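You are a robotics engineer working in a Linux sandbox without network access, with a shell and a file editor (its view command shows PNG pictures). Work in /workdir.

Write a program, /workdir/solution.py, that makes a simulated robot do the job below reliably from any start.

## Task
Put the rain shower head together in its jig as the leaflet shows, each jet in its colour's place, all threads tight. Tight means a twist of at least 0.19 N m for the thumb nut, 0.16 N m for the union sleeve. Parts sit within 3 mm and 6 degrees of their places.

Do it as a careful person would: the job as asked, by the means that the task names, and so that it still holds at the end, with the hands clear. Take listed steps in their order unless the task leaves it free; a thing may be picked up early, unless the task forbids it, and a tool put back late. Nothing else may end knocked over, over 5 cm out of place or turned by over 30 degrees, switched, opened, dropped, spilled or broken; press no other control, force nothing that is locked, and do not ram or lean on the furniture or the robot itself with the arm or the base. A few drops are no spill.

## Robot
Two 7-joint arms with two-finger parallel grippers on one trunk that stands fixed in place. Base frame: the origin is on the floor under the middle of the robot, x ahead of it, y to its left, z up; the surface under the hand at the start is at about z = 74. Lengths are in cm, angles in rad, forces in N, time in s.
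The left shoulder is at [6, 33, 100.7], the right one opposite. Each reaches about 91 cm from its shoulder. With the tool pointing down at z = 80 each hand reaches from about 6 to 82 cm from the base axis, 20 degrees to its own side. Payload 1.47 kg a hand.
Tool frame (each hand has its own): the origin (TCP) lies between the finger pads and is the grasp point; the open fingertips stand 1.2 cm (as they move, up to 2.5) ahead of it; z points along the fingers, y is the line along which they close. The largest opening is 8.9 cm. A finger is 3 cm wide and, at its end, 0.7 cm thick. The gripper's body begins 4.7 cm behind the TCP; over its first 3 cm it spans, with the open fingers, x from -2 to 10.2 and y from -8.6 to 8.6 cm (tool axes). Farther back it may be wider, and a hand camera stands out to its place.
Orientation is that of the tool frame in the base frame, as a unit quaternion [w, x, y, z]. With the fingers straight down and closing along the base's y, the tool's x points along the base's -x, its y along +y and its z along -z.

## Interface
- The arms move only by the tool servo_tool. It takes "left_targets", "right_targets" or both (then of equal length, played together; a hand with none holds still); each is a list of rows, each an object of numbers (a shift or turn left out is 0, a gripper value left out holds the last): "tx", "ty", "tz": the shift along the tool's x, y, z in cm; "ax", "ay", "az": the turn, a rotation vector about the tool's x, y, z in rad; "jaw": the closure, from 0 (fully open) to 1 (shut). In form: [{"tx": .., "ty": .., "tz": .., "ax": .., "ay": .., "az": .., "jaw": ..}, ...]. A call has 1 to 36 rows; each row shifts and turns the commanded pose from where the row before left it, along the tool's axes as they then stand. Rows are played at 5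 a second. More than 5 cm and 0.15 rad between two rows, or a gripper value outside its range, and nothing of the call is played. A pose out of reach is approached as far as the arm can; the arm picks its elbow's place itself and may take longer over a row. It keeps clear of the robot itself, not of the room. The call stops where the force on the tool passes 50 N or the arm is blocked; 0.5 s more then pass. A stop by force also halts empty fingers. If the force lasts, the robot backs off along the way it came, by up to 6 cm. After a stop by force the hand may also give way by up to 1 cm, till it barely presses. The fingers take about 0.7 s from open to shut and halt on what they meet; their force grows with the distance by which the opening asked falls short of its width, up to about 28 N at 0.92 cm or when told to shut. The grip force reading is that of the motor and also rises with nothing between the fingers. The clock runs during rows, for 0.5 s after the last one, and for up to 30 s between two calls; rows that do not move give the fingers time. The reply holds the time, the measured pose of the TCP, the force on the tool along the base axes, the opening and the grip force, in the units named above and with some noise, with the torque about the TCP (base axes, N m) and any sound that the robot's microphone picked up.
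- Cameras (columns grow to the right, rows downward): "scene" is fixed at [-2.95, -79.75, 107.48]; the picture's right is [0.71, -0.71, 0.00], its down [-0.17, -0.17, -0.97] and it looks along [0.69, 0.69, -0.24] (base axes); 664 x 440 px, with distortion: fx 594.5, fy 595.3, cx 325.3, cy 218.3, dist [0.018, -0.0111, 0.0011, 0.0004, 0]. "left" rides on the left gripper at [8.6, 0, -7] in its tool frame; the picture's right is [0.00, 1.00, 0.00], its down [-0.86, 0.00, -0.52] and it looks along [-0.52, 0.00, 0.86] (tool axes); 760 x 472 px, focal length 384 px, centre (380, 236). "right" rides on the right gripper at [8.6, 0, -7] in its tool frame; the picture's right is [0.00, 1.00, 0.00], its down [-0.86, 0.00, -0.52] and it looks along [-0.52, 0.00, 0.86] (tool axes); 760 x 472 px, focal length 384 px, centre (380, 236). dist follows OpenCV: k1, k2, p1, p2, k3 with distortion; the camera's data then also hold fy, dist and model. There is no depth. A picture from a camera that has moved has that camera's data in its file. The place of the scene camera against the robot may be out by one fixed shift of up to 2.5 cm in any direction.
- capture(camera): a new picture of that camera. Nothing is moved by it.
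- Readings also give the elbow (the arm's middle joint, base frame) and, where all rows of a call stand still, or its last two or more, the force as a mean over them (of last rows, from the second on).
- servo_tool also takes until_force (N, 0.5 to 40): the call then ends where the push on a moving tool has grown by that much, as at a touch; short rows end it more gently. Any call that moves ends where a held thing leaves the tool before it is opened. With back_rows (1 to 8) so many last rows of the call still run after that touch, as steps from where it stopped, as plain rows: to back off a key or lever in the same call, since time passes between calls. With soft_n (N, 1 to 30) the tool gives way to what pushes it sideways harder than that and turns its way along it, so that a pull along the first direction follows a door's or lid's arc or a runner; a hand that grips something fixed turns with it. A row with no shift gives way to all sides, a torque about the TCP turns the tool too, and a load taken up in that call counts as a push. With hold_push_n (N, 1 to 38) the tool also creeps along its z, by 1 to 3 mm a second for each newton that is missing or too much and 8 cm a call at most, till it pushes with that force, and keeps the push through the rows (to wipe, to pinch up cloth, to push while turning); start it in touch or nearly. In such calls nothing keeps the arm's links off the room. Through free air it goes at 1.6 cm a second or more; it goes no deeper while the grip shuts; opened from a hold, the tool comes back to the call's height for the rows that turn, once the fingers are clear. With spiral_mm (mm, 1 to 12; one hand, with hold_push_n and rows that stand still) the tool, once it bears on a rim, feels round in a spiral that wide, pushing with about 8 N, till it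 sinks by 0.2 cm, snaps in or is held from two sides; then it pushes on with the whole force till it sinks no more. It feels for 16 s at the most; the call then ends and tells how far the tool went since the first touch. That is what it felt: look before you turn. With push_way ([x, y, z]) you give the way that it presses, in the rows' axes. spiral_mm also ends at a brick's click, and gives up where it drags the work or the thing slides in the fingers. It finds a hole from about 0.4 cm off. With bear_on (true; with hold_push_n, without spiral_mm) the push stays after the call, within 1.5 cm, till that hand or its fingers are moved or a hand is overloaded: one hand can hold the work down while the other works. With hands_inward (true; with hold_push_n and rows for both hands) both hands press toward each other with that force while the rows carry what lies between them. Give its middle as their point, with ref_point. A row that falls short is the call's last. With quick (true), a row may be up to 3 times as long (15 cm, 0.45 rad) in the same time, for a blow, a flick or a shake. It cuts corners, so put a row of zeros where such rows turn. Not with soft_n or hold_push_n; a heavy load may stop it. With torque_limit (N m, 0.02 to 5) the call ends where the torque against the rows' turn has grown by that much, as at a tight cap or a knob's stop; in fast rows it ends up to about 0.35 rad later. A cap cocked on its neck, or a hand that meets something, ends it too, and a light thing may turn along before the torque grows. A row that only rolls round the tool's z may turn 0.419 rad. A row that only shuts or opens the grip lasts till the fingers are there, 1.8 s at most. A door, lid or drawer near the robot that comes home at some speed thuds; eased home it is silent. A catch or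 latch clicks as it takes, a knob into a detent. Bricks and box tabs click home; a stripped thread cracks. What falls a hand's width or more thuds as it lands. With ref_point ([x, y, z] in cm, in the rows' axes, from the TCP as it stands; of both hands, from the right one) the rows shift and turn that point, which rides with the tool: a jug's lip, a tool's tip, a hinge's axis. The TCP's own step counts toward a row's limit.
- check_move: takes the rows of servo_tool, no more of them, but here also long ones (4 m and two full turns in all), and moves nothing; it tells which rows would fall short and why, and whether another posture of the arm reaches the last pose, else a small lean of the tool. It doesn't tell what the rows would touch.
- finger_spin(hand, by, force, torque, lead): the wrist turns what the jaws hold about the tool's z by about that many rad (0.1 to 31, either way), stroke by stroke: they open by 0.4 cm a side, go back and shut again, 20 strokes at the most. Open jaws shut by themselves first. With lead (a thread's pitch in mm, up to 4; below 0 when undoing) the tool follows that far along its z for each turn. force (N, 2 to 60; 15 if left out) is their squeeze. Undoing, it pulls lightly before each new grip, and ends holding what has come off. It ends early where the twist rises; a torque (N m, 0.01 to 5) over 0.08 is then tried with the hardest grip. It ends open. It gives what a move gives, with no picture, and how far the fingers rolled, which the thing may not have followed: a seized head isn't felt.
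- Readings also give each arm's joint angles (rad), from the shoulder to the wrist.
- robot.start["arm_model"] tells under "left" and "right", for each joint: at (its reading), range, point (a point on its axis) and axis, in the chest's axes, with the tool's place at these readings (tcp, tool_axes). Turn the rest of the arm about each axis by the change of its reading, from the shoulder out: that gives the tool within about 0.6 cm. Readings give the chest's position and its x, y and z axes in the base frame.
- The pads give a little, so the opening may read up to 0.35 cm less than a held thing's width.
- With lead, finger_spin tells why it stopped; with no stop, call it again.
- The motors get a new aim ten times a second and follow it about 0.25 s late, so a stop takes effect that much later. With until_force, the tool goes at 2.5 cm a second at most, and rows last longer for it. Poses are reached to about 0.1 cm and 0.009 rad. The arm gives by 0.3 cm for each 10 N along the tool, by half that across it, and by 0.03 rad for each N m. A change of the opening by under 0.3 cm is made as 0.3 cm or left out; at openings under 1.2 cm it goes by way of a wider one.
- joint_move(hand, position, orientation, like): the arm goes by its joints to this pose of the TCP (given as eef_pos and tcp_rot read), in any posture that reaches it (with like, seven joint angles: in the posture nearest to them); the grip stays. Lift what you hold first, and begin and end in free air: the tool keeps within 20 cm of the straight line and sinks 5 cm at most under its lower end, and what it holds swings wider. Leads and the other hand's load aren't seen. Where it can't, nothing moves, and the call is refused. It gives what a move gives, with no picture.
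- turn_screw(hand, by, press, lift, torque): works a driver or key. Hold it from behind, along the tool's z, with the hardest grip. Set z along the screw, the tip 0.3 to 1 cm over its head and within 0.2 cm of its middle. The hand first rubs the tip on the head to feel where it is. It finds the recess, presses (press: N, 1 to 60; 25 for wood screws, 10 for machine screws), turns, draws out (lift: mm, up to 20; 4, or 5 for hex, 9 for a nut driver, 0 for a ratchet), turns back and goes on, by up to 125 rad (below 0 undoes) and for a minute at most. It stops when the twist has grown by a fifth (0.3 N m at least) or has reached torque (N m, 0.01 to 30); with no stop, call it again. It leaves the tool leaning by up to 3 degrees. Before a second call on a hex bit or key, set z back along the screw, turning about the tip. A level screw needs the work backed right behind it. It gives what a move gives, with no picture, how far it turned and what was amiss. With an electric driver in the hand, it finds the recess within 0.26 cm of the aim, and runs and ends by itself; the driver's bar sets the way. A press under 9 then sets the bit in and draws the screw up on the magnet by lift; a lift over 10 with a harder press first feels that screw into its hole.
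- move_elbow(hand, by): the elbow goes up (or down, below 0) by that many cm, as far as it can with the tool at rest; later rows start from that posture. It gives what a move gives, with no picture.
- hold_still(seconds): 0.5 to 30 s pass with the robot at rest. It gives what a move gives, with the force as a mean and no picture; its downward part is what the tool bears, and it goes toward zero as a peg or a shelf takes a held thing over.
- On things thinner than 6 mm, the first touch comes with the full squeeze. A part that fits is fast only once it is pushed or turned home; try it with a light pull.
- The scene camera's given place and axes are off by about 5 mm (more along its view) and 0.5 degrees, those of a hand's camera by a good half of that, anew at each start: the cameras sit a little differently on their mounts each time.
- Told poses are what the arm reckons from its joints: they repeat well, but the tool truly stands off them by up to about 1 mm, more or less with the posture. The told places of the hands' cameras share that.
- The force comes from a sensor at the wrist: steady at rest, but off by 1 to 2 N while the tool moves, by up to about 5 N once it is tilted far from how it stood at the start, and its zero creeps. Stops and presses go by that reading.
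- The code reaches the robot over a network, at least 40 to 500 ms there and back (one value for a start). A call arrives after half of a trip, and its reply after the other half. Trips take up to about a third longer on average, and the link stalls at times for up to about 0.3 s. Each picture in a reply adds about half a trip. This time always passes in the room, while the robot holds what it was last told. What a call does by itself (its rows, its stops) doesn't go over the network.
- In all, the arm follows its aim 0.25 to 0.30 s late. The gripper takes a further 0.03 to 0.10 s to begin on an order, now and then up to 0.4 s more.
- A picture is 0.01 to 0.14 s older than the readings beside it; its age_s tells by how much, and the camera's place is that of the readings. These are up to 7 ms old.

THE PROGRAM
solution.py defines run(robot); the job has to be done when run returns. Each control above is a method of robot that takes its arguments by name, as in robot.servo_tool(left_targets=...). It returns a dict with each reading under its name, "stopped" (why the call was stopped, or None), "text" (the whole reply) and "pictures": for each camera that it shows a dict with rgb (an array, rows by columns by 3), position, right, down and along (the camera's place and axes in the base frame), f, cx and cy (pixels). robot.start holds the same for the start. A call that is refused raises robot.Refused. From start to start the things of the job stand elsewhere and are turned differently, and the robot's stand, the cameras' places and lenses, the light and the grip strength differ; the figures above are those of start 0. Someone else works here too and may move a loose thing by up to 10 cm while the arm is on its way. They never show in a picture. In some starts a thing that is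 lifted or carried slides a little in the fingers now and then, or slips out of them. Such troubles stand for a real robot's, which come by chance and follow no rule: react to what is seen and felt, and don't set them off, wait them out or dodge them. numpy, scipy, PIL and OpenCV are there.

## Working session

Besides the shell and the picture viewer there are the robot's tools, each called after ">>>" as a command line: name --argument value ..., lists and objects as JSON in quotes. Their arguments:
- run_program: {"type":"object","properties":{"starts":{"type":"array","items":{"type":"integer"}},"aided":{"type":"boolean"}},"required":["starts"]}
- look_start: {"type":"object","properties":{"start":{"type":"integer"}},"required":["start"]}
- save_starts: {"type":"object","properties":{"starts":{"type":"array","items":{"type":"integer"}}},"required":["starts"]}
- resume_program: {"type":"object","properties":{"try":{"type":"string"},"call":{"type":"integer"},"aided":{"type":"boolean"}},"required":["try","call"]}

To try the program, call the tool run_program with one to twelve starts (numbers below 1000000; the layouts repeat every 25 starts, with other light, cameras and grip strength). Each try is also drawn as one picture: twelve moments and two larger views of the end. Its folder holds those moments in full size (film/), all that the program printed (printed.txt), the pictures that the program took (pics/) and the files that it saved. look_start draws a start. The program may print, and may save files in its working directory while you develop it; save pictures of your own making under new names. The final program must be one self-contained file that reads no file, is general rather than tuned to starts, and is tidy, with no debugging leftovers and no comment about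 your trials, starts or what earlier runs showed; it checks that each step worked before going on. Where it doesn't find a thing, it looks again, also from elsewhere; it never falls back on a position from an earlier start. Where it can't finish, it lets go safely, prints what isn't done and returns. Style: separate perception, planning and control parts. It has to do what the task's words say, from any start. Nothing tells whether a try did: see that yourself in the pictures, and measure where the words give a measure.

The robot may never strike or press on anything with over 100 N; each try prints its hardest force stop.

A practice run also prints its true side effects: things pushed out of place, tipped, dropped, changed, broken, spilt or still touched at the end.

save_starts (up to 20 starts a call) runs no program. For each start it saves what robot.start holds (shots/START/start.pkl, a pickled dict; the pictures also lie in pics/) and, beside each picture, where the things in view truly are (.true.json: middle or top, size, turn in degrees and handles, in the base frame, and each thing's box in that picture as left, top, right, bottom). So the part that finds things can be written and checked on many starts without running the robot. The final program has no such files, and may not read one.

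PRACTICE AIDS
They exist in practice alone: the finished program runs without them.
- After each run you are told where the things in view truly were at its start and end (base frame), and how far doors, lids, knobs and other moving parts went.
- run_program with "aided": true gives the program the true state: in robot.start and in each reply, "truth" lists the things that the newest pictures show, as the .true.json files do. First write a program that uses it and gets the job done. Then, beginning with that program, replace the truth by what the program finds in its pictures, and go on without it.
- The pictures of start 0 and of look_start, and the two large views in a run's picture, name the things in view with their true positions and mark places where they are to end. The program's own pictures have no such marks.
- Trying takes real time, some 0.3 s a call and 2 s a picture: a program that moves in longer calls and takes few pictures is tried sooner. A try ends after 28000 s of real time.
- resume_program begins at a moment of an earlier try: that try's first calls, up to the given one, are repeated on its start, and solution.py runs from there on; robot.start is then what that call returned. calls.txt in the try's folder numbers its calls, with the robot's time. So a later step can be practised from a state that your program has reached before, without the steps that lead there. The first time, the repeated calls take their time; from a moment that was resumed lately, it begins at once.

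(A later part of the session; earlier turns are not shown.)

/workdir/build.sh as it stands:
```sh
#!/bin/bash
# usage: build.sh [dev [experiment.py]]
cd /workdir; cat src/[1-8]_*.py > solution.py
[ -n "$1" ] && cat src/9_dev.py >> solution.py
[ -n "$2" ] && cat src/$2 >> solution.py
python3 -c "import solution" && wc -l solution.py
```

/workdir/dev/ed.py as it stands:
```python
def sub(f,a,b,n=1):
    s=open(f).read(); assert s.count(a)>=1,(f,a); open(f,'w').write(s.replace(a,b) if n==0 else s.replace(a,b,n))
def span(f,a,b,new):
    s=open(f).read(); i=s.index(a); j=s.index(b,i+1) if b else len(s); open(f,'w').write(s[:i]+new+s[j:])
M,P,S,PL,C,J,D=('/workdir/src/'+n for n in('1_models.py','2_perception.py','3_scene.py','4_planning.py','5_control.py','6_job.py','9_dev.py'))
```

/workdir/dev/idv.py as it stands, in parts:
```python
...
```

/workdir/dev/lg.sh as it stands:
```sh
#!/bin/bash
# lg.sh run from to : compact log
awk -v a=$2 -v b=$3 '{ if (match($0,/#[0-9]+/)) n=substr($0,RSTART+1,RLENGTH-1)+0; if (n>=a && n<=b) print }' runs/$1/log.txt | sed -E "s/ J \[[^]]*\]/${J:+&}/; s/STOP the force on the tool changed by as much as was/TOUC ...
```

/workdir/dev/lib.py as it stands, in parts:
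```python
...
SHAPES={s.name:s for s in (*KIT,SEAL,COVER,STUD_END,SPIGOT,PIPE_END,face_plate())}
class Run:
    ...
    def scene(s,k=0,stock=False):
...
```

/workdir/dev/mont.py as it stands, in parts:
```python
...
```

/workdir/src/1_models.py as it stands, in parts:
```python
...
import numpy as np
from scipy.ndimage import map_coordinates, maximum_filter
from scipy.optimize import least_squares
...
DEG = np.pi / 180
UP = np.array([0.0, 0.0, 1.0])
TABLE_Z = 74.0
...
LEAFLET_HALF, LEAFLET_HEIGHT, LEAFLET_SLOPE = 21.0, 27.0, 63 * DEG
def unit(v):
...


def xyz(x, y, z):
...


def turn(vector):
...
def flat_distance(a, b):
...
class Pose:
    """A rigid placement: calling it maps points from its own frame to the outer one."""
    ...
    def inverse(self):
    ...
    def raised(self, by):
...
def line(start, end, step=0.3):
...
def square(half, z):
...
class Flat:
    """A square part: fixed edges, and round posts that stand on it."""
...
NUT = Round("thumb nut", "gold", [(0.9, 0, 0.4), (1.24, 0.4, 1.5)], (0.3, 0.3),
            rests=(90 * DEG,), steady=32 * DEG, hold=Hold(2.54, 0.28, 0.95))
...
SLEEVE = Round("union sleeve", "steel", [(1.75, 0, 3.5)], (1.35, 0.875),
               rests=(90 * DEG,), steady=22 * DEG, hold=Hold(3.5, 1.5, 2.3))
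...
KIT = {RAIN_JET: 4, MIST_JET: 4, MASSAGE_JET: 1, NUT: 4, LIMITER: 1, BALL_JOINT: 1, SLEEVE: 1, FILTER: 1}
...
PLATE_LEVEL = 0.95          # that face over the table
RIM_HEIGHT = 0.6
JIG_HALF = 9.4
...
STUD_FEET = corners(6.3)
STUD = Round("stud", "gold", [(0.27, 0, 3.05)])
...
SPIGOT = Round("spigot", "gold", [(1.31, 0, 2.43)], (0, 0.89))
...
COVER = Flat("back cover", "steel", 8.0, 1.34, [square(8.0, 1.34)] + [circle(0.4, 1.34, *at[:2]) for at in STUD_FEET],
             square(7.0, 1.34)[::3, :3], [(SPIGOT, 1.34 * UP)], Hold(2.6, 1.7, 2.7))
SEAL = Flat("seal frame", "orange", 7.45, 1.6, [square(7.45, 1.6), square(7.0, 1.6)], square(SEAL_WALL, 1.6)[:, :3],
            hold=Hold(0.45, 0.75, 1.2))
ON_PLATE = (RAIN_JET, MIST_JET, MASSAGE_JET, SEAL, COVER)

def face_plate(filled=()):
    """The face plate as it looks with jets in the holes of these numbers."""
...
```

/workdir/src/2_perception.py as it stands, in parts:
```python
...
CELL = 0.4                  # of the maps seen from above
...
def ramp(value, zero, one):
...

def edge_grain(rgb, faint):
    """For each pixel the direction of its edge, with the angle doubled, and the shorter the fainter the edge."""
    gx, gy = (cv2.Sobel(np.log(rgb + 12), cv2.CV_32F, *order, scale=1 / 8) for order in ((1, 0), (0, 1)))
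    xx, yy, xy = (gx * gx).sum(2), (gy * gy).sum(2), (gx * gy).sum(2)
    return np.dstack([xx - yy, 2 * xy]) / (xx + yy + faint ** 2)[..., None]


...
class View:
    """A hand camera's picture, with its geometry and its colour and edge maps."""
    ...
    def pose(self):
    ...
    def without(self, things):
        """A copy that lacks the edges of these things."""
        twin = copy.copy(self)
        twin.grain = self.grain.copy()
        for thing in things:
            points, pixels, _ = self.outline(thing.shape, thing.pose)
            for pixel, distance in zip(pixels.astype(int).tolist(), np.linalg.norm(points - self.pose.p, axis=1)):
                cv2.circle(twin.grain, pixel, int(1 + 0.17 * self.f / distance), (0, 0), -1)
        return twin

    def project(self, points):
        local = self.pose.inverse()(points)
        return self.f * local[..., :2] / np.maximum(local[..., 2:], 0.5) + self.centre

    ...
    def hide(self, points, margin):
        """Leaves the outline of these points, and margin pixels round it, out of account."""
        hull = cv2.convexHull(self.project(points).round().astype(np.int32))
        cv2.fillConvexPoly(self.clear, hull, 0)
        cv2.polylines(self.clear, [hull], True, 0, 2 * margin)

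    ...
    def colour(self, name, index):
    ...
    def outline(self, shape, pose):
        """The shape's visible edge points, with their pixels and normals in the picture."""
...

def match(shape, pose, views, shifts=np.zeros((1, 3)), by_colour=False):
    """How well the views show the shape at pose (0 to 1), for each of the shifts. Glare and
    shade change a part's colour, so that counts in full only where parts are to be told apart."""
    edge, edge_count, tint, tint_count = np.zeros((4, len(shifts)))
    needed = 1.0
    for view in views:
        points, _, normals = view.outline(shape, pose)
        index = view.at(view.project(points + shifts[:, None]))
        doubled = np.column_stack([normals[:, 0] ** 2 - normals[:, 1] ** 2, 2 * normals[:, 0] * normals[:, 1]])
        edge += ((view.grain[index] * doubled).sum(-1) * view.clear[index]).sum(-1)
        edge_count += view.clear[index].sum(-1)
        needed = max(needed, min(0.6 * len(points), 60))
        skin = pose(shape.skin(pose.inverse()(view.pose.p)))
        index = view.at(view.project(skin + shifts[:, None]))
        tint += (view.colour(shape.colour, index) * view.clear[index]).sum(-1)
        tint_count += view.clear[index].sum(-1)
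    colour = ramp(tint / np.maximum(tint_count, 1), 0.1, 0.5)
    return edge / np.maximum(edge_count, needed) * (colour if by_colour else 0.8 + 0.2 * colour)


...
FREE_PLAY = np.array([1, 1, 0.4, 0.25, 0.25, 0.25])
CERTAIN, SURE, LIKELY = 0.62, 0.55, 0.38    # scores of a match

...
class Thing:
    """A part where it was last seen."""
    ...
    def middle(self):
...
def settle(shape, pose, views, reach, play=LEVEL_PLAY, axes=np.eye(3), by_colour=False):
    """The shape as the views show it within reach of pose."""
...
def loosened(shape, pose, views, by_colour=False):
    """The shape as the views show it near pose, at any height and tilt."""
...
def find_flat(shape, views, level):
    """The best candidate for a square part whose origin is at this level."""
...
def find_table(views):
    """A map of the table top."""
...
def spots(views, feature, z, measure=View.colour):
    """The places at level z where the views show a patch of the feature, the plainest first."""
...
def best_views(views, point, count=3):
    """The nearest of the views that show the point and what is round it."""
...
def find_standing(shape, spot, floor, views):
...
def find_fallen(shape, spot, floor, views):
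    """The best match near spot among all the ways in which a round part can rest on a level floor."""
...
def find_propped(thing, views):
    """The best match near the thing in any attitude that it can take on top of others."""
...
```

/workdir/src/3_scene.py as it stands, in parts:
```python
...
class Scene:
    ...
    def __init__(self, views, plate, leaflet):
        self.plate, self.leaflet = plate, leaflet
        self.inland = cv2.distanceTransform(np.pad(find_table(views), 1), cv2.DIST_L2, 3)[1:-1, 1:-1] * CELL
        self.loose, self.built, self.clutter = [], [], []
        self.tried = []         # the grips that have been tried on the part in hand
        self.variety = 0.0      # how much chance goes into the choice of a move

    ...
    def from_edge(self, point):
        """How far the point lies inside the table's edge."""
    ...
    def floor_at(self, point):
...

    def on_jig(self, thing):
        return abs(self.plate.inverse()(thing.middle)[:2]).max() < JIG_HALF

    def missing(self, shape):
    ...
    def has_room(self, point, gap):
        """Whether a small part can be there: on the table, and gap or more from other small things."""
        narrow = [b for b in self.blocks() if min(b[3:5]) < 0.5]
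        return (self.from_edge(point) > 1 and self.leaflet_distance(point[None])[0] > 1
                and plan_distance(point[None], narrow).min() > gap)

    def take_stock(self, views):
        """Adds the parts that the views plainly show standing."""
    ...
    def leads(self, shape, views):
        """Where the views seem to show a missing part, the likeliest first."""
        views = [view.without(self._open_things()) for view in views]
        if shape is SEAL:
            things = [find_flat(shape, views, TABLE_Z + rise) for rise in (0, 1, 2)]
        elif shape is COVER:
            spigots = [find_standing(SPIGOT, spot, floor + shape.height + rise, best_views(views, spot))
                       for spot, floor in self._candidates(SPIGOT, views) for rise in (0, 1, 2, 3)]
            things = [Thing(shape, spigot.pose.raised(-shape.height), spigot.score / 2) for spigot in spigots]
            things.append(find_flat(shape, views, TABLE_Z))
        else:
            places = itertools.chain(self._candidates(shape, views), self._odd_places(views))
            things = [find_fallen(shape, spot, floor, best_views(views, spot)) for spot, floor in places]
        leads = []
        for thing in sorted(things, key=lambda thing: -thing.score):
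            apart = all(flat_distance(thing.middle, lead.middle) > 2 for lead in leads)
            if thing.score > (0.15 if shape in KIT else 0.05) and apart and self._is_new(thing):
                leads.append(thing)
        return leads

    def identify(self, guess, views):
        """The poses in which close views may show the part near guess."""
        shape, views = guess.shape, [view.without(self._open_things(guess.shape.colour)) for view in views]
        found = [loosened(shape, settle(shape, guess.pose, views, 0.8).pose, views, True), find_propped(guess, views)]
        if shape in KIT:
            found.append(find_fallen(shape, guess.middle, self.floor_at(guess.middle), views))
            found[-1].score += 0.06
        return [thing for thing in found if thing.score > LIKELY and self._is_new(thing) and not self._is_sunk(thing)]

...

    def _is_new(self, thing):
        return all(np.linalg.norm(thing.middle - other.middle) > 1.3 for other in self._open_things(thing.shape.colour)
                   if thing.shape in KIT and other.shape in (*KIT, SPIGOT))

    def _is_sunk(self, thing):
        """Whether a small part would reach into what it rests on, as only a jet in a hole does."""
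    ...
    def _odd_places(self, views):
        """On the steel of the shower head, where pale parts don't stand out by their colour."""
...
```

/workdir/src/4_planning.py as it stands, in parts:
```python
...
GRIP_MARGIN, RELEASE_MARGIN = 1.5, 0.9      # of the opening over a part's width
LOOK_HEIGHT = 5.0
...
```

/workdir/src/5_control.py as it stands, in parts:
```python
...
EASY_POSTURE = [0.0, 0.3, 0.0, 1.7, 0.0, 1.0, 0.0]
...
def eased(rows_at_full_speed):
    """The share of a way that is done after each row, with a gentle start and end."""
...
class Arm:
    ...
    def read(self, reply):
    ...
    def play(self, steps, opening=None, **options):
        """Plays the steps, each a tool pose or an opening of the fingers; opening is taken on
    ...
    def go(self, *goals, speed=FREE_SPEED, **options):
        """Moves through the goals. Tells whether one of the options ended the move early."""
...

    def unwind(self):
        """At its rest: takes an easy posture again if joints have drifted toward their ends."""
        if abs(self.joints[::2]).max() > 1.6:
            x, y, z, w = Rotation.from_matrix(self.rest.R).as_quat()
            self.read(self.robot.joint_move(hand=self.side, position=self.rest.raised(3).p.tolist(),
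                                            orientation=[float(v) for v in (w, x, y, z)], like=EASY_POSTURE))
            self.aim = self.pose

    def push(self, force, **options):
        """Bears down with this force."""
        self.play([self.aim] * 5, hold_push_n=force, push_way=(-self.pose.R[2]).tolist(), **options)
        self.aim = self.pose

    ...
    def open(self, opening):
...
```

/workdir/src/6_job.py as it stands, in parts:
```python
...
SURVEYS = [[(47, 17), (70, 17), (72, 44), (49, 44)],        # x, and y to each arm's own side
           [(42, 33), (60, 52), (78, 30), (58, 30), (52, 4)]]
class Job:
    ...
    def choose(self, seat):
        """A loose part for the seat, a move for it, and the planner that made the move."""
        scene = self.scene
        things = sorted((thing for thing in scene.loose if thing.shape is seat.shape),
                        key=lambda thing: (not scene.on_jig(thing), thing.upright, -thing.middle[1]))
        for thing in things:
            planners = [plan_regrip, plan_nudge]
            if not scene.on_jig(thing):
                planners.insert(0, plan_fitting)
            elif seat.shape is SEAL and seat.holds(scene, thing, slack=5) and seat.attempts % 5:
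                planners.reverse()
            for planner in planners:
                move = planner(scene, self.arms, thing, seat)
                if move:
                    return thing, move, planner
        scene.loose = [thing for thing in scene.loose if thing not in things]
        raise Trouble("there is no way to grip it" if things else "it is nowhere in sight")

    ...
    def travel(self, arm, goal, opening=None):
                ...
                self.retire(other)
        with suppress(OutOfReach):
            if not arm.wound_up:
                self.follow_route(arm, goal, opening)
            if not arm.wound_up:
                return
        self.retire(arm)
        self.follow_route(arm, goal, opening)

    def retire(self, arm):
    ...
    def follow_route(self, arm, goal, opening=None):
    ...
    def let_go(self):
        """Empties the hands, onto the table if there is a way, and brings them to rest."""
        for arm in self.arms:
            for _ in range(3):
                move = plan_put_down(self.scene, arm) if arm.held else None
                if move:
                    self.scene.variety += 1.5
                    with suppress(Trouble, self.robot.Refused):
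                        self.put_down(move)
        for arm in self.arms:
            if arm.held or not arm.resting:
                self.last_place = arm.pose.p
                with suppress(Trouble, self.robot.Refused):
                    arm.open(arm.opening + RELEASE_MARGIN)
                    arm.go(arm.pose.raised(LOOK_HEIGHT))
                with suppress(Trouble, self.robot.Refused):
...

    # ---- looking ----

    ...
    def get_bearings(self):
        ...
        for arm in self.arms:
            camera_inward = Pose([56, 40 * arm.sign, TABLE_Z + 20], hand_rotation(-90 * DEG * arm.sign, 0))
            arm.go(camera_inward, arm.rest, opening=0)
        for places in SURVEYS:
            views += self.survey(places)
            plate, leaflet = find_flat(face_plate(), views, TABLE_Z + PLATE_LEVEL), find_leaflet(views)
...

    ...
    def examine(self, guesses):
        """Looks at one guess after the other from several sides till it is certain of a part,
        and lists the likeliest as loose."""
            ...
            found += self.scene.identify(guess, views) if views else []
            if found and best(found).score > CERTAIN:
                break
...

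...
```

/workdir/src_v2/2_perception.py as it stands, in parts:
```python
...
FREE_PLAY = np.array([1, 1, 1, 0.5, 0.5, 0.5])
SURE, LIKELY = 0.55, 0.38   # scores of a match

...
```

View /tmp/c.png

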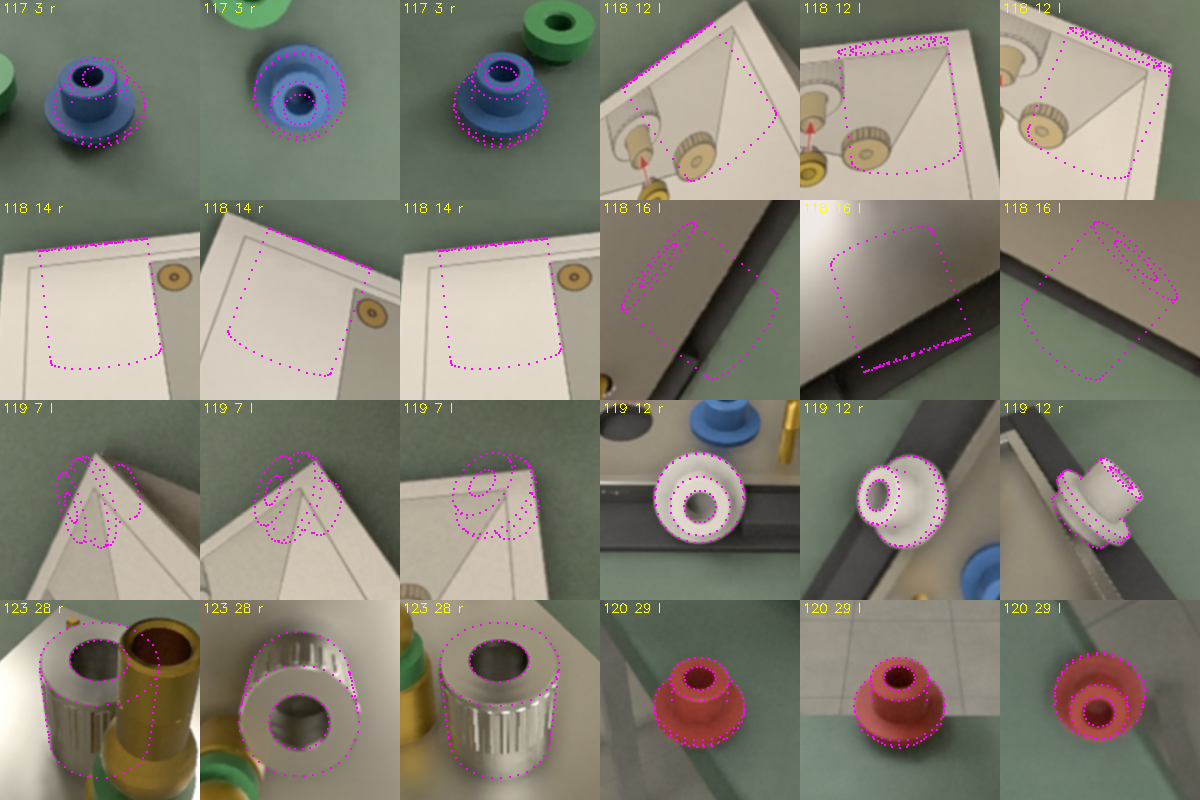

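```bash
cd /workdir; python3 - <<'E'
exec(open('/workdir/dev/ed.py').read())
sub(P,'CERTAIN, SURE, LIKELY = 0.62, 0.55, 0.38    #','SURE, LIKELY = 0.55, 0.38   #')
sub(J,'> CERTAIN','> SURE'); sub(J,'till it is certain of a part','till it is sure of a part')
span(P,'        twin.grain = self.grain.copy()','    def project','''        twin.grain, twin.clear = self.grain.copy(), self.clear.copy()
        for thing in things:
            points, pixels, normals = self.outline(thing.shape, thing.pose)
            scales = self.f / np.linalg.norm(points - self.pose.p, axis=1)
            for pixel, along, scale in zip(pixels, normals[:, ::-1] * [1, -1], scales):
                ends = np.round(pixel + np.outer([-0.2, 0.2], scale * along)).astype(int).tolist()
                cv2.line(twin.grain, *ends, (0, 0), int(2 + 0.3 * scale))
        return twin

''')
sub(P,'''        hull = cv2.convexHull(self.project(points).round().astype(np.int32))
        cv2.fillConvexPoly(self.clear, hull, 0)
        cv2.polylines(self.clear, [hull], True, 0, 2 * margin)''','''        points = points[self.pose.inverse()(points)[:, 2] > 0]
        if len(points):
            hull = cv2.convexHull(self.project(points).round().astype(np.int32))
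            cv2.fillConvexPoly(self.clear, hull, 0)
            cv2.polylines(self.clear, [hull], True, 0, 2 * margin)''')
sub(M,'ON_PLATE = ','''JIG = Flat("jig", "black", JIG_HALF, RIM_HEIGHT,
           [square(half, z) for half, z in ((7.7, RIM_HEIGHT), (8.0, RIM_HEIGHT), (JIG_HALF, 0), (JIG_HALF, -PLATE_LEVEL))],
           square(8.7, 0)[:, :3])
ON_PLATE = ''')
sub(S,"        self.inland = cv2.distanceTransform(np.pad(find_table(views), 1), cv2.DIST_L2, 3)[1:-1, 1:-1] * CELL\n",
"""        table = np.pad(find_table(views), 1)
        self.inland = (distance_transform_edt(table) - distance_transform_edt(1 - table))[1:-1, 1:-1] * CELL
""")
sub(M,'import map_coordinates','import distance_transform_edt, map_coordinates')
sub(S,'self.from_edge(point) > 1 and','self.from_edge(point) > -2 and')
sub(S,"        views = [view.without(self._open_things()) for view in views]\n","        views = self._unexplained(views, self._open_things())\n")
span(S,"        shape, views = guess.shape, [view.without","    def _is_new","""        shape, views = guess.shape, self._unexplained(views, self._open_things(guess.shape.colour))
        found = [loosened(shape, settle(shape, guess.pose, views, 0.8).pose, views, True), find_propped(guess, views)]
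        for spot in [guess.middle, *spots(views, shape.colour, guess.middle[2])] if shape in KIT else []:
            if flat_distance(spot, guess.middle) < 5:
                found.append(find_fallen(shape, spot, self.floor_at(spot), views))
                found[-1].score += 0.06
        return [thing for thing in found if thing.score > LIKELY and self._is_new(thing) and not self._is_sunk(thing)]

    def _unexplained(self, views, things):
        \"\"\"The views without the edges of these things and without the leaflet.\"\"\"
        up, across = np.meshgrid(np.linspace(0, LEAFLET_HEIGHT, 20), np.linspace(-LEAFLET_HALF, LEAFLET_HALF, 30))
        sheet = self.leaflet(xyz(up / np.tan(LEAFLET_SLOPE), 1.04 * across, up).reshape(-1, 3))
        views = [view.without(things) for view in views]
        for view in views:
            view.hide(sheet, 6)
        return views

    def _open_things(self, colour=None):
        \"\"\"The known things that aren't covered, or those of them that have this colour.\"\"\"
        things = [thing for thing in self.loose + self.built
                  if thing.pose(thing.shape.height * UP)[2] > self.floor_at(thing.middle) - 0.2]
        things += [Thing(SPIGOT, thing.pose @ Pose(COVER.height * UP)) for thing in things if thing.shape is COVER]
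        things += [Thing(JIG, self.plate)] + [Thing(STUD, Pose(foot)) for foot in self.plate(STUD_FEET)]
        return [thing for thing in things if colour in (None, thing.shape.colour)]

""")
# control
span(C,'    def unwind(self','    def push(self','''    def face_forward(self):
        """From the start: goes to rest, rolling the camera round the way that the wrist's range allows."""
        start, yaw = self.aim, self.aim.yaw
        yaw += 2 * np.pi * round((self.joints[-1] - yaw) / (2 * np.pi))
        self.play([Pose(start.p + ramp(share, 0, np.array([0.8, 0.8, 1])) * (self.rest.p - start.p),
                        turn(share * (self.rest.yaw - yaw) * UP) @ start.R) for share in eased(28)], 0)

    def unwind(self):
        """At its rest: takes an easy posture again, if it can, where joints have drifted toward their ends."""
        if abs(self.joints[::2]).max() > 1.6:
            x, y, z, w = Rotation.from_matrix(self.rest.R).as_quat()
            with suppress(self.robot.Refused):
                self.read(self.robot.joint_move(hand=self.side, position=self.rest.raised(3).p.tolist(),
                                                orientation=[float(v) for v in (w, x, y, z)], like=EASY_POSTURE))
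            self.aim = self.pose

''')
span(J,'            camera_inward =','        for places in SURVEYS:\n            views +=','''            arm.face_forward()
            arm.unwind()
''')
span(J,'        with suppress(OutOfReach):\n            if not arm.wound_up','        self.retire(arm)\n        self.follow','''        with suppress(OutOfReach):
            if arm.held or not arm.wound_up:
                self.follow_route(arm, goal, opening)
            if arm.held or not arm.wound_up:
                return
''')
span(J,'        for arm in self.arms:\n            if arm.held or not arm.resting','    # ---- looking','''        for arm in self.arms:
            if arm.held:
                with suppress(Trouble, self.robot.Refused):
                    arm.go(arm.pose.raised(TABLE_Z + 2.5 - arm.pose.p[2]), speed=0.4, until_force=3)
            if arm.held or not arm.resting:
                self.last_place = arm.pose.p
                with suppress(Trouble, self.robot.Refused):
                    arm.open(arm.opening + RELEASE_MARGIN)
                    arm.go(arm.pose.raised(LOOK_HEIGHT))
                with suppress(Trouble, self.robot.Refused):
                    self.retire(arm)

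''')
E
cat > dev/leads.py <<'E'
exec(open('/workdir/dev/lib.py').read())
for a in sys.argv[1:]:
    n,ks=a.split(':'); r=Run(n)
    for k in map(int,ks.split(',')):
        sc,V=r.scene(k); sh=SHAPES[r.arg[1]]; t=time.time(); L=sc.leads(sh,V)
        tr={tuple(x['centre']):x['tilt'] for v in V for x in r.truth[v.tag[0]] if x['name']==sh.name and not any(np.linalg.norm(x['centre']-o.middle)<1 and o.shape is sh for o in sc.loose+sc.built)}
        print(n[-3:],k,sh.name,len(V),'plate',sc.plate.p[:2].round(),'true',tr,*[f'{x.middle.round(1)} t{x.pose.tilt/DEG:.0f} {x.score:.2f};' for x in L[:4]],round(time.time()-t))
E
python3 dev/leads.py 021_start118:11,15,20,24 021_start119:6,11 021_start117:12 021_start121:13 021_start123:19,24 021_start120:1,2; python3 dev/idv.py 021_start117:3 021_start118:12,14,25 | cut -c1-30,85-; grep DROP runs/021_start11[89]/log.txt | grep -E "sleeve|mist"; W=100 dev/lg.sh 021_start123 505 505
```

```text
118 11 union sleeve 3 plate [72.  7.] true {} [67.1 -1.3 76.7] t86 0.31; [46.2  8.2 75.8] t90 0.23; [ 52.  -35.5  75.7] t180 0.22; [ 51.  -39.9  75.7] t90 0.19; 10
118 15 union sleeve 3 plate [72.  7.] true {} [80.1  5.9 78.6] t89 0.40; [ 74.2 -19.2  75.8] t90 0.39; [ 75.2 -25.5  75.8] t90 0.37; [66.8 -1.6 75.8] t90 0.25; 4
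118 20 union sleeve 8 plate [72.  7.] true {} [ 94.6 -64.5  75.8] t90 0.62; [44.9  8.4 75.8] t86 0.50; [44.9 -1.4 75.8] t88 0.49; [44.9  4.4 75.8] t87 0.47; 20
118 24 union sleeve 10 plate [72.  7.] true {} [ 44.6 -41.   75.8] t89 0.60; [ 83.1 -64.6  75.7] t90 0.51; [ 48.1 -64.3  75.8] t90 0.43; [67.   0.  78.6] t1 0.39; 21
119 6 mist jet 3 plate [67.  7.] true {(69.9, -2.0, 75.9): 53} [74.1  6.2 76.4] t61 0.23; [40.9  2.9 75.3] t115 0.18; [ 98.  -60.5  75.5] t61 0.18; [63.   2.6 75.9] t0 0.17; 21
119 11 mist jet 8 plate [67.  7.] true {(69.9, -2.0, 75.9): 53} [ 69.1 -63.6  75.3] t116 0.31; [39.7 21.1 75.3] t114 0.30; [ 40.4 -28.4  75.3] t114 0.28; [ 39.4 -54.3  75.3] t114 0.28; 34
117 12 back cover 3 plate [71. -3.] true {(72.1, -1.4, 79.2): 5} [ 66.5 -39.4  74.7] t0 0.11; [ 70.7 -39.4  74.7] t0 0.06; 1
121 13 back cover 3 plate [62. -8.] true {(61.7, -5.9, 78.7): 1} [ 63.  -65.   74.7] t0 0.07; 1
123 19 ball joint 3 plate [52.  2.] true {(72.4, -59.6, 75.0): 96} [ 72.2 -56.5  75. ] t96 0.39; [ 47.4 -17.   75. ] t96 0.31; [ 48.  -31.7  75. ] t96 0.25; [ 45.4 -18.6  75. ] t96 0.25; 4
123 24 ball joint 8 plate [52.  2.] true {(72.4, -59.6, 75.0): 96} [ 72.5 -59.7  75. ] t96 0.67; [ 47.4 -17.2  75. ] t96 0.16; 3
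120 1 massage jet 8 plate [62.  2.] true {(36.1, 35.6, 75.0): 0} [35.9 35.7 75. ] t0 0.85; 8
120 2 mist jet 3 plate [62.  2.] true {(64.6, 2.7, 76.0): 0} [64.4  2.9 76. ] t1 0.87; [ 53.  -36.8  75.5] t61 0.25; [63.2 -2.7 76.2] t115 0.24; [96.  69.2 75.3] t115 0.21; 26
021_start117 3 rain jet [(141,11, -5.56, 75.04]), 1, 0.77) [0.87, 0.4, 0.87] floor 74.0
021_start118 12 union sleeve [07, -0.1, 0.18] floor 74.0
021_start118 14 union sleeve [r 74.0
021_start118 25 union sleeve [7.05,  0.08, 78.66]), 0, 0.66) [0.66, 0.58, 0.72] floor 76.80750292939655
runs/021_start118/log.txt:union sleeve: DROP at [-4 -2 16]
runs/021_start119/log.txt:mist jet: DROP at [-8 -1 8]
runs/021_start119/log.txt:mist jet: DROP at [-4 -6 8]
 #505 1014.5 travel/retire r n20 [58.92 -55.77 90.05] [-20 0] F [0.8 0.4 0.2] Tz -0.02 w 0.0 21.4 ST
ball joint: it slipped out of the right hand
```

```bash
cd /workdir; ./build.sh dev x4.py; grep -n "face_forward\|_unexplained\|CERTAIN" src/*.py | cut -c1-120; sed -n '/def leads/,/def identify/p;/def _candidates/,$p' src/3_scene.py
```

```text
2083 solution.py
src/3_scene.py:104:        views = self._unexplained(views, self._open_things())
src/3_scene.py:124:        shape, views = guess.shape, self._unexplained(views, self._open_things(guess.shape.colour))
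src/3_scene.py:132:    def _unexplained(self, views, things):
src/5_control.py:134:    def face_forward(self):
src/6_job.py:177:            arm.face_forward()
    def leads(self, shape, views):
        """Where the views seem to show a missing part, the likeliest first."""
        views = self._unexplained(views, self._open_things())
        if shape is SEAL:
            things = [find_flat(shape, views, TABLE_Z + rise) for rise in (0, 1, 2)]
        elif shape is COVER:
            spigots = [find_standing(SPIGOT, spot, floor + shape.height + rise, best_views(views, spot))
                       for spot, floor in self._candidates(SPIGOT, views) for rise in (0, 1, 2, 3)]
            things = [Thing(shape, spigot.pose.raised(-shape.height), spigot.score / 2) for spigot in spigots]
            things.append(find_flat(shape, views, TABLE_Z))
        else:
            places = itertools.chain(self._candidates(shape, views), self._odd_places(views))
            things = [find_fallen(shape, spot, floor, best_views(views, spot)) for spot, floor in places]
        leads = []
        for thing in sorted(things, key=lambda thing: -thing.score):
            apart = all(flat_distance(thing.middle, lead.middle) > 2 for lead in leads)
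            if thing.score > (0.15 if shape in KIT else 0.05) and apart and self._is_new(thing):
                leads.append(thing)
        return leads

    def identify(self, guess, views):
    def _candidates(self, shape, views):
        for floor in {TABLE_Z} | {b[6] for b in self.floors()}:
            for spot in spots(views, shape.colour, floor + min(0.7 * shape.height, 2.2)):
                if self.floor_at(spot) == floor and self.has_room(spot, 0.3) and best_views(views, spot):
                    yield spot, floor

    def _odd_places(self, views):
        """On the steel of the shower head, where pale parts don't stand out by their colour."""
        floor = self.floor_at(self.plate.p)
        views = [view.without([Thing(face_plate(), self.plate)]) for view in views]
        for spot in spots(views, 3, floor + 1.2, View.edginess):
            if abs(self.plate.inverse()(spot)[:2]).max() < 7 and self.has_room(spot, 0) and best_views(views, spot):
                yield spot, floor
```

```bash
cd /workdir; python3 - <<'E'
exec(open('/workdir/dev/ed.py').read())
span(P,'        for thing in things:\n            points, pixels, normals = self.outline','    def project','''        for thing in things:
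            points, pixels, normals = self.outline(thing.shape, thing.pose)
            known = np.zeros_like(self.grain)
            for pixel, normal, scale in zip(pixels, normals, self.f / np.linalg.norm(points - self.pose.p, axis=1)):
                ends = np.round(pixel + np.outer([-0.3, 0.3], scale * normal[::-1] * [1, -1])).astype(int).tolist()
                cv2.line(known, *ends, doubled(normal).tolist(), int(3 + 0.3 * scale))
            index = np.nonzero(known[..., 0])
            twin.grain[index] *= (known[index] * unit(self.grain[index])).sum(1, keepdims=True) < 0.7
        return twin

''')
sub(P,'''def edge_grain(''','''def doubled(directions):
    """The directions with their angles doubled, so that opposite ones become the same."""
    x, y = directions.T
    return np.stack([x * x - y * y, 2 * x * y], axis=-1)


def edge_grain(''')
sub(P,'the direction of its edge, with the angle doubled, and the shorter the fainter the edge.','the doubled direction of its edge, the shorter the fainter the edge is.')
span(P,'        doubled = np.column_stack','        needed = max','''        weight = view.clear[index] * (rarity(doubled(normals)) if by_colour and shape in KIT else 1)
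        edge += ((view.grain[index] * doubled(normals)).sum(-1) * weight).sum(-1)
        edge_count += weight.sum(-1)
''')
sub(P,'''def match(''','''def rarity(directions):
    """Weights that make all edge directions count alike, so that a straight line can't pass for a part."""
    weight = 1 / (3 + ramp(directions @ directions.T, 0.7, 1).sum(1))
    return weight / weight.mean()


def match(''')
span(S,'            spigots = [find_standing','            things = [Thing(shape, spigot','''            spigots = [find_standing(SPIGOT, spot, level, best_views(views, spot))
                       for level in TABLE_Z + shape.height + np.arange(0, 4.5, 0.8)
                       for spot in spots(views, SPIGOT.colour, level + 1.5)[:12] if best_views(views, spot)]
            spigots = [spigot for spigot in spigots if spigot.score > 0.3]
''')
sub(S,'''        floor = self.floor_at(self.plate.p)
        views = [view.without([Thing(face_plate(), self.plate)]) for view in views]
        for spot in spots(views, 3, floor + 1.2, View.edginess):
            if abs(self.plate.inverse()(spot)[:2]).max() < 7 and self.has_room(spot, 0) and best_views(views, spot):
                yield spot, floor''','''        floor = self.floor_at(self.plate.p)
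        if floor == self.plate.p[2]:
            views = [view.without([Thing(face_plate(), self.plate)]) for view in views]
        for spot in spots(views, 3, floor + 0.75 * shape.height, View.edginess):
            if self.on_jig(spot) and self.has_room(spot, 0) and best_views(views, spot):
                yield spot, floor''')
sub(S,'_odd_places(views)','_odd_places(shape, views)'); sub(S,'_odd_places(self, views)','_odd_places(self, shape, views)')
sub(S,'''def on_jig(self, thing):
        return abs(self.plate.inverse()(thing.middle)''','''def on_jig(self, point):
        return abs(self.plate.inverse()(point)''')
sub(J,'on_jig(thing)','on_jig(thing.middle)',0)
E
python3 dev/leads.py 021_start118:11,15,20 021_start119:6,11 021_start117:12 021_start121:13 021_start123:19,27 020_start103:12 020_start109:15 | sed 's/  */ /g'
```

```text
118 11 union sleeve 3 plate [72. 7.] true {} [67.1 0.1 78.6] t1 0.58; [ 52. -35.8 75.7] t90 0.17; [ 51. -39.8 75.7] t90 0.16; 14
118 15 union sleeve 3 plate [72. 7.] true {} [66.8 -2.1 75.7] t90 0.32; [80. 4.9 78.6] t90 0.23; [ 74.2 -19.6 75.7] t89 0.22; [ 72.4 -37.3 77.5] t90 0.17; 6
118 20 union sleeve 8 plate [72. 7.] true {} [67. 0.1 78.6] t1 0.51; [44.9 8.4 75.8] t86 0.31; [ 95.4 -64.5 75.8] t90 0.29; [44.9 -1.4 75.7] t88 0.28; 21
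119 6 mist jet 3 plate [67. 7.] true {(69.9, -2.0, 75.9): 53} [69.9 -2.1 76. ] t179 0.25; [72.2 11. 76.2] t115 0.23; [70.8 27.3 76.5] t115 0.20; [40.9 2.4 75.5] t61 0.18; 18
119 11 mist jet 8 plate [67. 7.] true {(69.9, -2.0, 75.9): 53} [70.3 -2.4 76.4] t61 0.37; [ 49.1 -64.1 75.3] t115 0.21; [67.3 2.5 75.9] t0 0.20; [63.1 2.5 75.9] t0 0.20; 34
117 12 back cover 3 plate [71. -3.] true {(72.1, -1.4, 79.2): 5} [71.9 -0.9 77.9] t0 0.25; 3
121 13 back cover 3 plate [62. -8.] true {(61.7, -5.9, 78.7): 1} [61.8 -5.8 77.1] t0 0.26; [ 63. -65. 74.7] t0 0.06; 3
123 19 ball joint 3 plate [52. 2.] true {(72.4, -59.6, 75.0): 96} [ 72.1 -57.6 75. ] t96 0.37; [ 58.8 -34.8 75. ] t95 0.22; [ 48.3 -32.5 75. ] t96 0.22; [ 45.4 -18.6 75. ] t96 0.21; 7
123 27 union sleeve 3 plate [52. 2.] true {} [49.3 -0.9 78.7] t0 0.47; [ 41.4 -69.1 75.7] t180 0.37; [98. 67.7 75.7] t90 0.33; [60.7 8.1 78.6] t90 0.31; 11
103 12 union sleeve 3 plate [62. 2.] true {} [59.5 -3.2 78.6] t1 0.58; [37.1 2.4 75.7] t180 0.31; [ 55.7 -67.9 75.8] t90 0.24; [ 69.9 -67.9 75.8] t90 0.23; 14
109 15 union sleeve 3 plate [62. -3.] true {} [59.6 -5.3 78.6] t1 0.52; [ 46.4 -73.6 75.8] t90 0.40; [ 36.3 -11.9 75.8] t90 0.30; [ 67.8 -72.8 75.8] t90 0.21; 19
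```

```bash
cd /workdir; cat > /tmp/b7.py <<'E'
exec(open('/workdir/dev/lib.py').read())
for n in sorted(os.listdir('/workdir/runs'))[int(sys.argv[1])::2]:
    if n[:3] not in sys.argv[2:]: continue
    r=Run(n)
    if not r.D['stocks']: continue
    sc,V=r.scene(0,True); T=[t for v in V for t in r.truth[v.tag[0]]]
    bad=[t.shape.name for t in sc.loose if t.shape not in(NUT,SLEEVE) and T and not any(x['name']==t.shape.name and flat_distance(x['centre'],t.middle)<1.5 for x in T)]
    w=sorted(sc.loose,key=lambda t:t.score)[:2]
    print(n,[(k.name,sc.missing(k)) for k in (*KIT,SEAL,COVER) if sc.missing(k)],bad,[(x.shape.name[:5],round(x.score,2)) for x in w],len(sc.clutter))
E
(python3 /tmp/b7.py 0 020 021 > /tmp/o0 &  python3 /tmp/b7.py 1 020 021 > /tmp/o1; wait); sort /tmp/o0 /tmp/o1; python3 dev/idv.py 021_start110:2 021_start119:12,15 021_start123:9,18,28 021_start118:28 020_start103:15,16 020_start109:6,7 020_start114:11,13 | sed -E 's/\[\([0-9].*\)\] //'
```

```text
020_start103 [('thumb nut', 1), ('ball joint', 1)] [] [('massa', 0.83), ('rain ', 0.83)] 1
020_start109 [] [] [('flow ', 0.74), ('union', 0.79)] 1
020_start110 [] [] [('union', 0.78), ('rain ', 0.85)] 1
020_start111 [('back cover', 1)] [] [('union', 0.74), ('rain ', 0.81)] 2
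020_start112 [] [] [('rain ', 0.82), ('ball ', 0.84)] 1
020_start113 [('back cover', 1)] [] [('union', 0.8), ('rain ', 0.82)] 2
020_start114 [] [] [('ball ', 0.72), ('rain ', 0.82)] 1
020_start115 [] [] [('union', 0.79), ('thumb', 0.8)] 1
021_start110 [] [] [('union', 0.75), ('ball ', 0.84)] 1
021_start113 [] [] [('back ', 0.73), ('union', 0.78)] 1
021_start117 [] [] [('union', 0.64), ('ball ', 0.67)] 1
021_start118 [] [] [('union', 0.78), ('thumb', 0.81)] 1
021_start119 [] [] [('mist ', 0.73), ('back ', 0.79)] 1
021_start120 [] [] [('rain ', 0.81), ('union', 0.81)] 1
021_start121 [] [] [('rain ', 0.81), ('thumb', 0.83)] 1
021_start123 [] [] [('ball ', 0.8), ('rain ', 0.84)] 1
021_start110 2 massage jet (array([71.51,  7.05, 75.62]), 117, 0.59) [0.67, 0.56, 0.59] floor 74.95
021_start119 12 mist jet (array([70.3 , -2.27, 75.86]), 52, 0.77) [0.93, 0.8, 0.62] floor 74.95
021_start119 15 rain jet (array([52.9 , -3.57, 74.97]), 179, 0.68) [0.58, 0.67, 0.61] floor 74.0
021_start123 9 thumb nut (array([37.09,  2.51, 75.19]), 91, 0.55) [0.73, 0.41, 0.54] floor 74.0
021_start123 18 ball joint (array([ 52.37, -39.47,  76.5 ]), 95, 0.64) [0.68, 0.65, 0.7] floor 75.7
021_start123 28 union sleeve (array([49.33, -0.86, 78.67]), 0, 0.6) [0.45, 0.66, 0.54] floor 76.811220222263
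021_start118 28 inlet filter (array([ 62.47, -16.04,  74.79]), 65, 0.6) [0.41, 0.51, 0.87] floor 74.0
020_start103 15 inlet filter (array([ 48.98, -20.68,  74.94]), 179, 0.63) [0.65, 0.73, 0.69] floor 74.0
020_start103 16 inlet filter (array([ 48.29, -13.75,  74.87]), 90, 0.62) [0.76, 0.46, 0.5] floor 74.0
020_start109 6 flow limiter (array([ 70.74, -15.89,  75.14]), 89, 0.49) [0.66, 0.51, 0.42] floor 74.0
020_start109 7 flow limiter (array([44.17, -5.92, 75.08]), 61, 0.48) [0.51, 0.78, 0.45] floor 74.0
020_start114 11 inlet filter None [0.17, 0.41, 0.63] floor 74.0
020_start114 13 inlet filter None [0.05, 0.1, 0.11] floor 74.0
```

```bash
cd /workdir; cat > /tmp/b8.py <<'E'
exec(open('/workdir/dev/lib.py').read())
for n,sh in (('020_start103',NUT),('020_start111',COVER),('020_start113',COVER)):
    r=Run(n); sc,V=r.scene(0); sc.take_stock(V)
    print(n,{tuple(t['centre']) for v in V for t in r.truth[v.tag[0]] if t['name']==sh.name},[(t.middle.round(),round(t.score,2)) for t in sc.loose if t.shape is sh],'leads',[(x.middle.round(1),round(x.score,2)) for x in sc.leads(sh,V)[:3]])
    if sh is COVER: x=find_flat(sh,V,74); print('   flat',x.middle,x.pose.yaw/DEG,x.score,match(sh,x.pose,V))
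E
python3 /tmp/b8.py; grep "stock thumb" runs/020_start103/log.txt | cut -c1-90;  grep "stock back" runs/020_start11[13]/log.txt | cut -c1-130
```

```text
020_start103 {(48.6, -6.4, 74.8), (69.4, -13.7, 74.8)} [(array([49., -7., 75.]), 0.92), (array([ 45., -13.,  75.]), 0.88), (array([ 70., -14.,  75.]), 0.86)] leads [(array([ 38.5, -40.8,  74.8]), 0.36), (array([ 66.4, -49.5,  74.7]), 0.26)]
020_start111 {(78.2, 34.5, 75.9)} [] leads [(array([78.2, 34.2, 74.7]), 0.4)]
   flat [78.17 34.19 74.67] 41.14717637484639 0.3997982329093868 [0.4]
020_start113 {(79.0, 50.3, 75.9)} [] leads [(array([79.1, 50.7, 74.7]), 0.47)]
   flat [79.09 50.67 74.67] -41.240171654289874 0.4679266516306015 [0.47]
 SEE #40 stock thumb nut [48.78 -6.58 74.00] tilt 0.0 yaw 0.0 score 0.89  TRUE-est [-0.18 
 SEE #40 stock thumb nut [44.54 -13.39 74.00] tilt 0.0 yaw -0.0 score 0.87  TRUE-est [4.06
 SEE #40 stock thumb nut [38.55 -40.83 74.01] tilt 0.0 yaw 0.0 score 0.86  
 SEE #40 stock thumb nut [69.62 -13.92 73.98] tilt 0.0 yaw 0.0 score 0.85  TRUE-est [-0.22
runs/020_start111/log.txt: SEE #40 stock back cover [78.15 34.52 73.95] tilt 0.0 yaw 43.4 score 0.74  TRUE-est [0.05 -0.02 1.28] t
runs/020_start113/log.txt: SEE #41 stock back cover [79.07 50.41 73.99] tilt 0.0 yaw -43.0 score 0.79  TRUE-est [-0.07 -0.11 1.24]
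```

```bash
cd /workdir && ls && wc -l src/*.py && cat build.sh
```

```text
build.sh
dev
pics
runs
shots
solution.py
src
src_v1
src_v2
start0
   271 src/1_models.py
   445 src/2_perception.py
   174 src/3_scene.py
   446 src/4_planning.py
   171 src/5_control.py
   448 src/6_job.py
   108 src/9_dev.py
    10 src/x1.py
    15 src/x2.py
    13 src/x3.py
    37 src/x4.py
  2138 total
#!/bin/bash
# usage: build.sh [dev [experiment.py]]
cd /workdir; cat src/[1-8]_*.py > solution.py
[ -n "$1" ] && cat src/9_dev.py >> solution.py
[ -n "$2" ] && cat src/$2 >> solution.py
python3 -c "import solution" && wc -l solution.py
```

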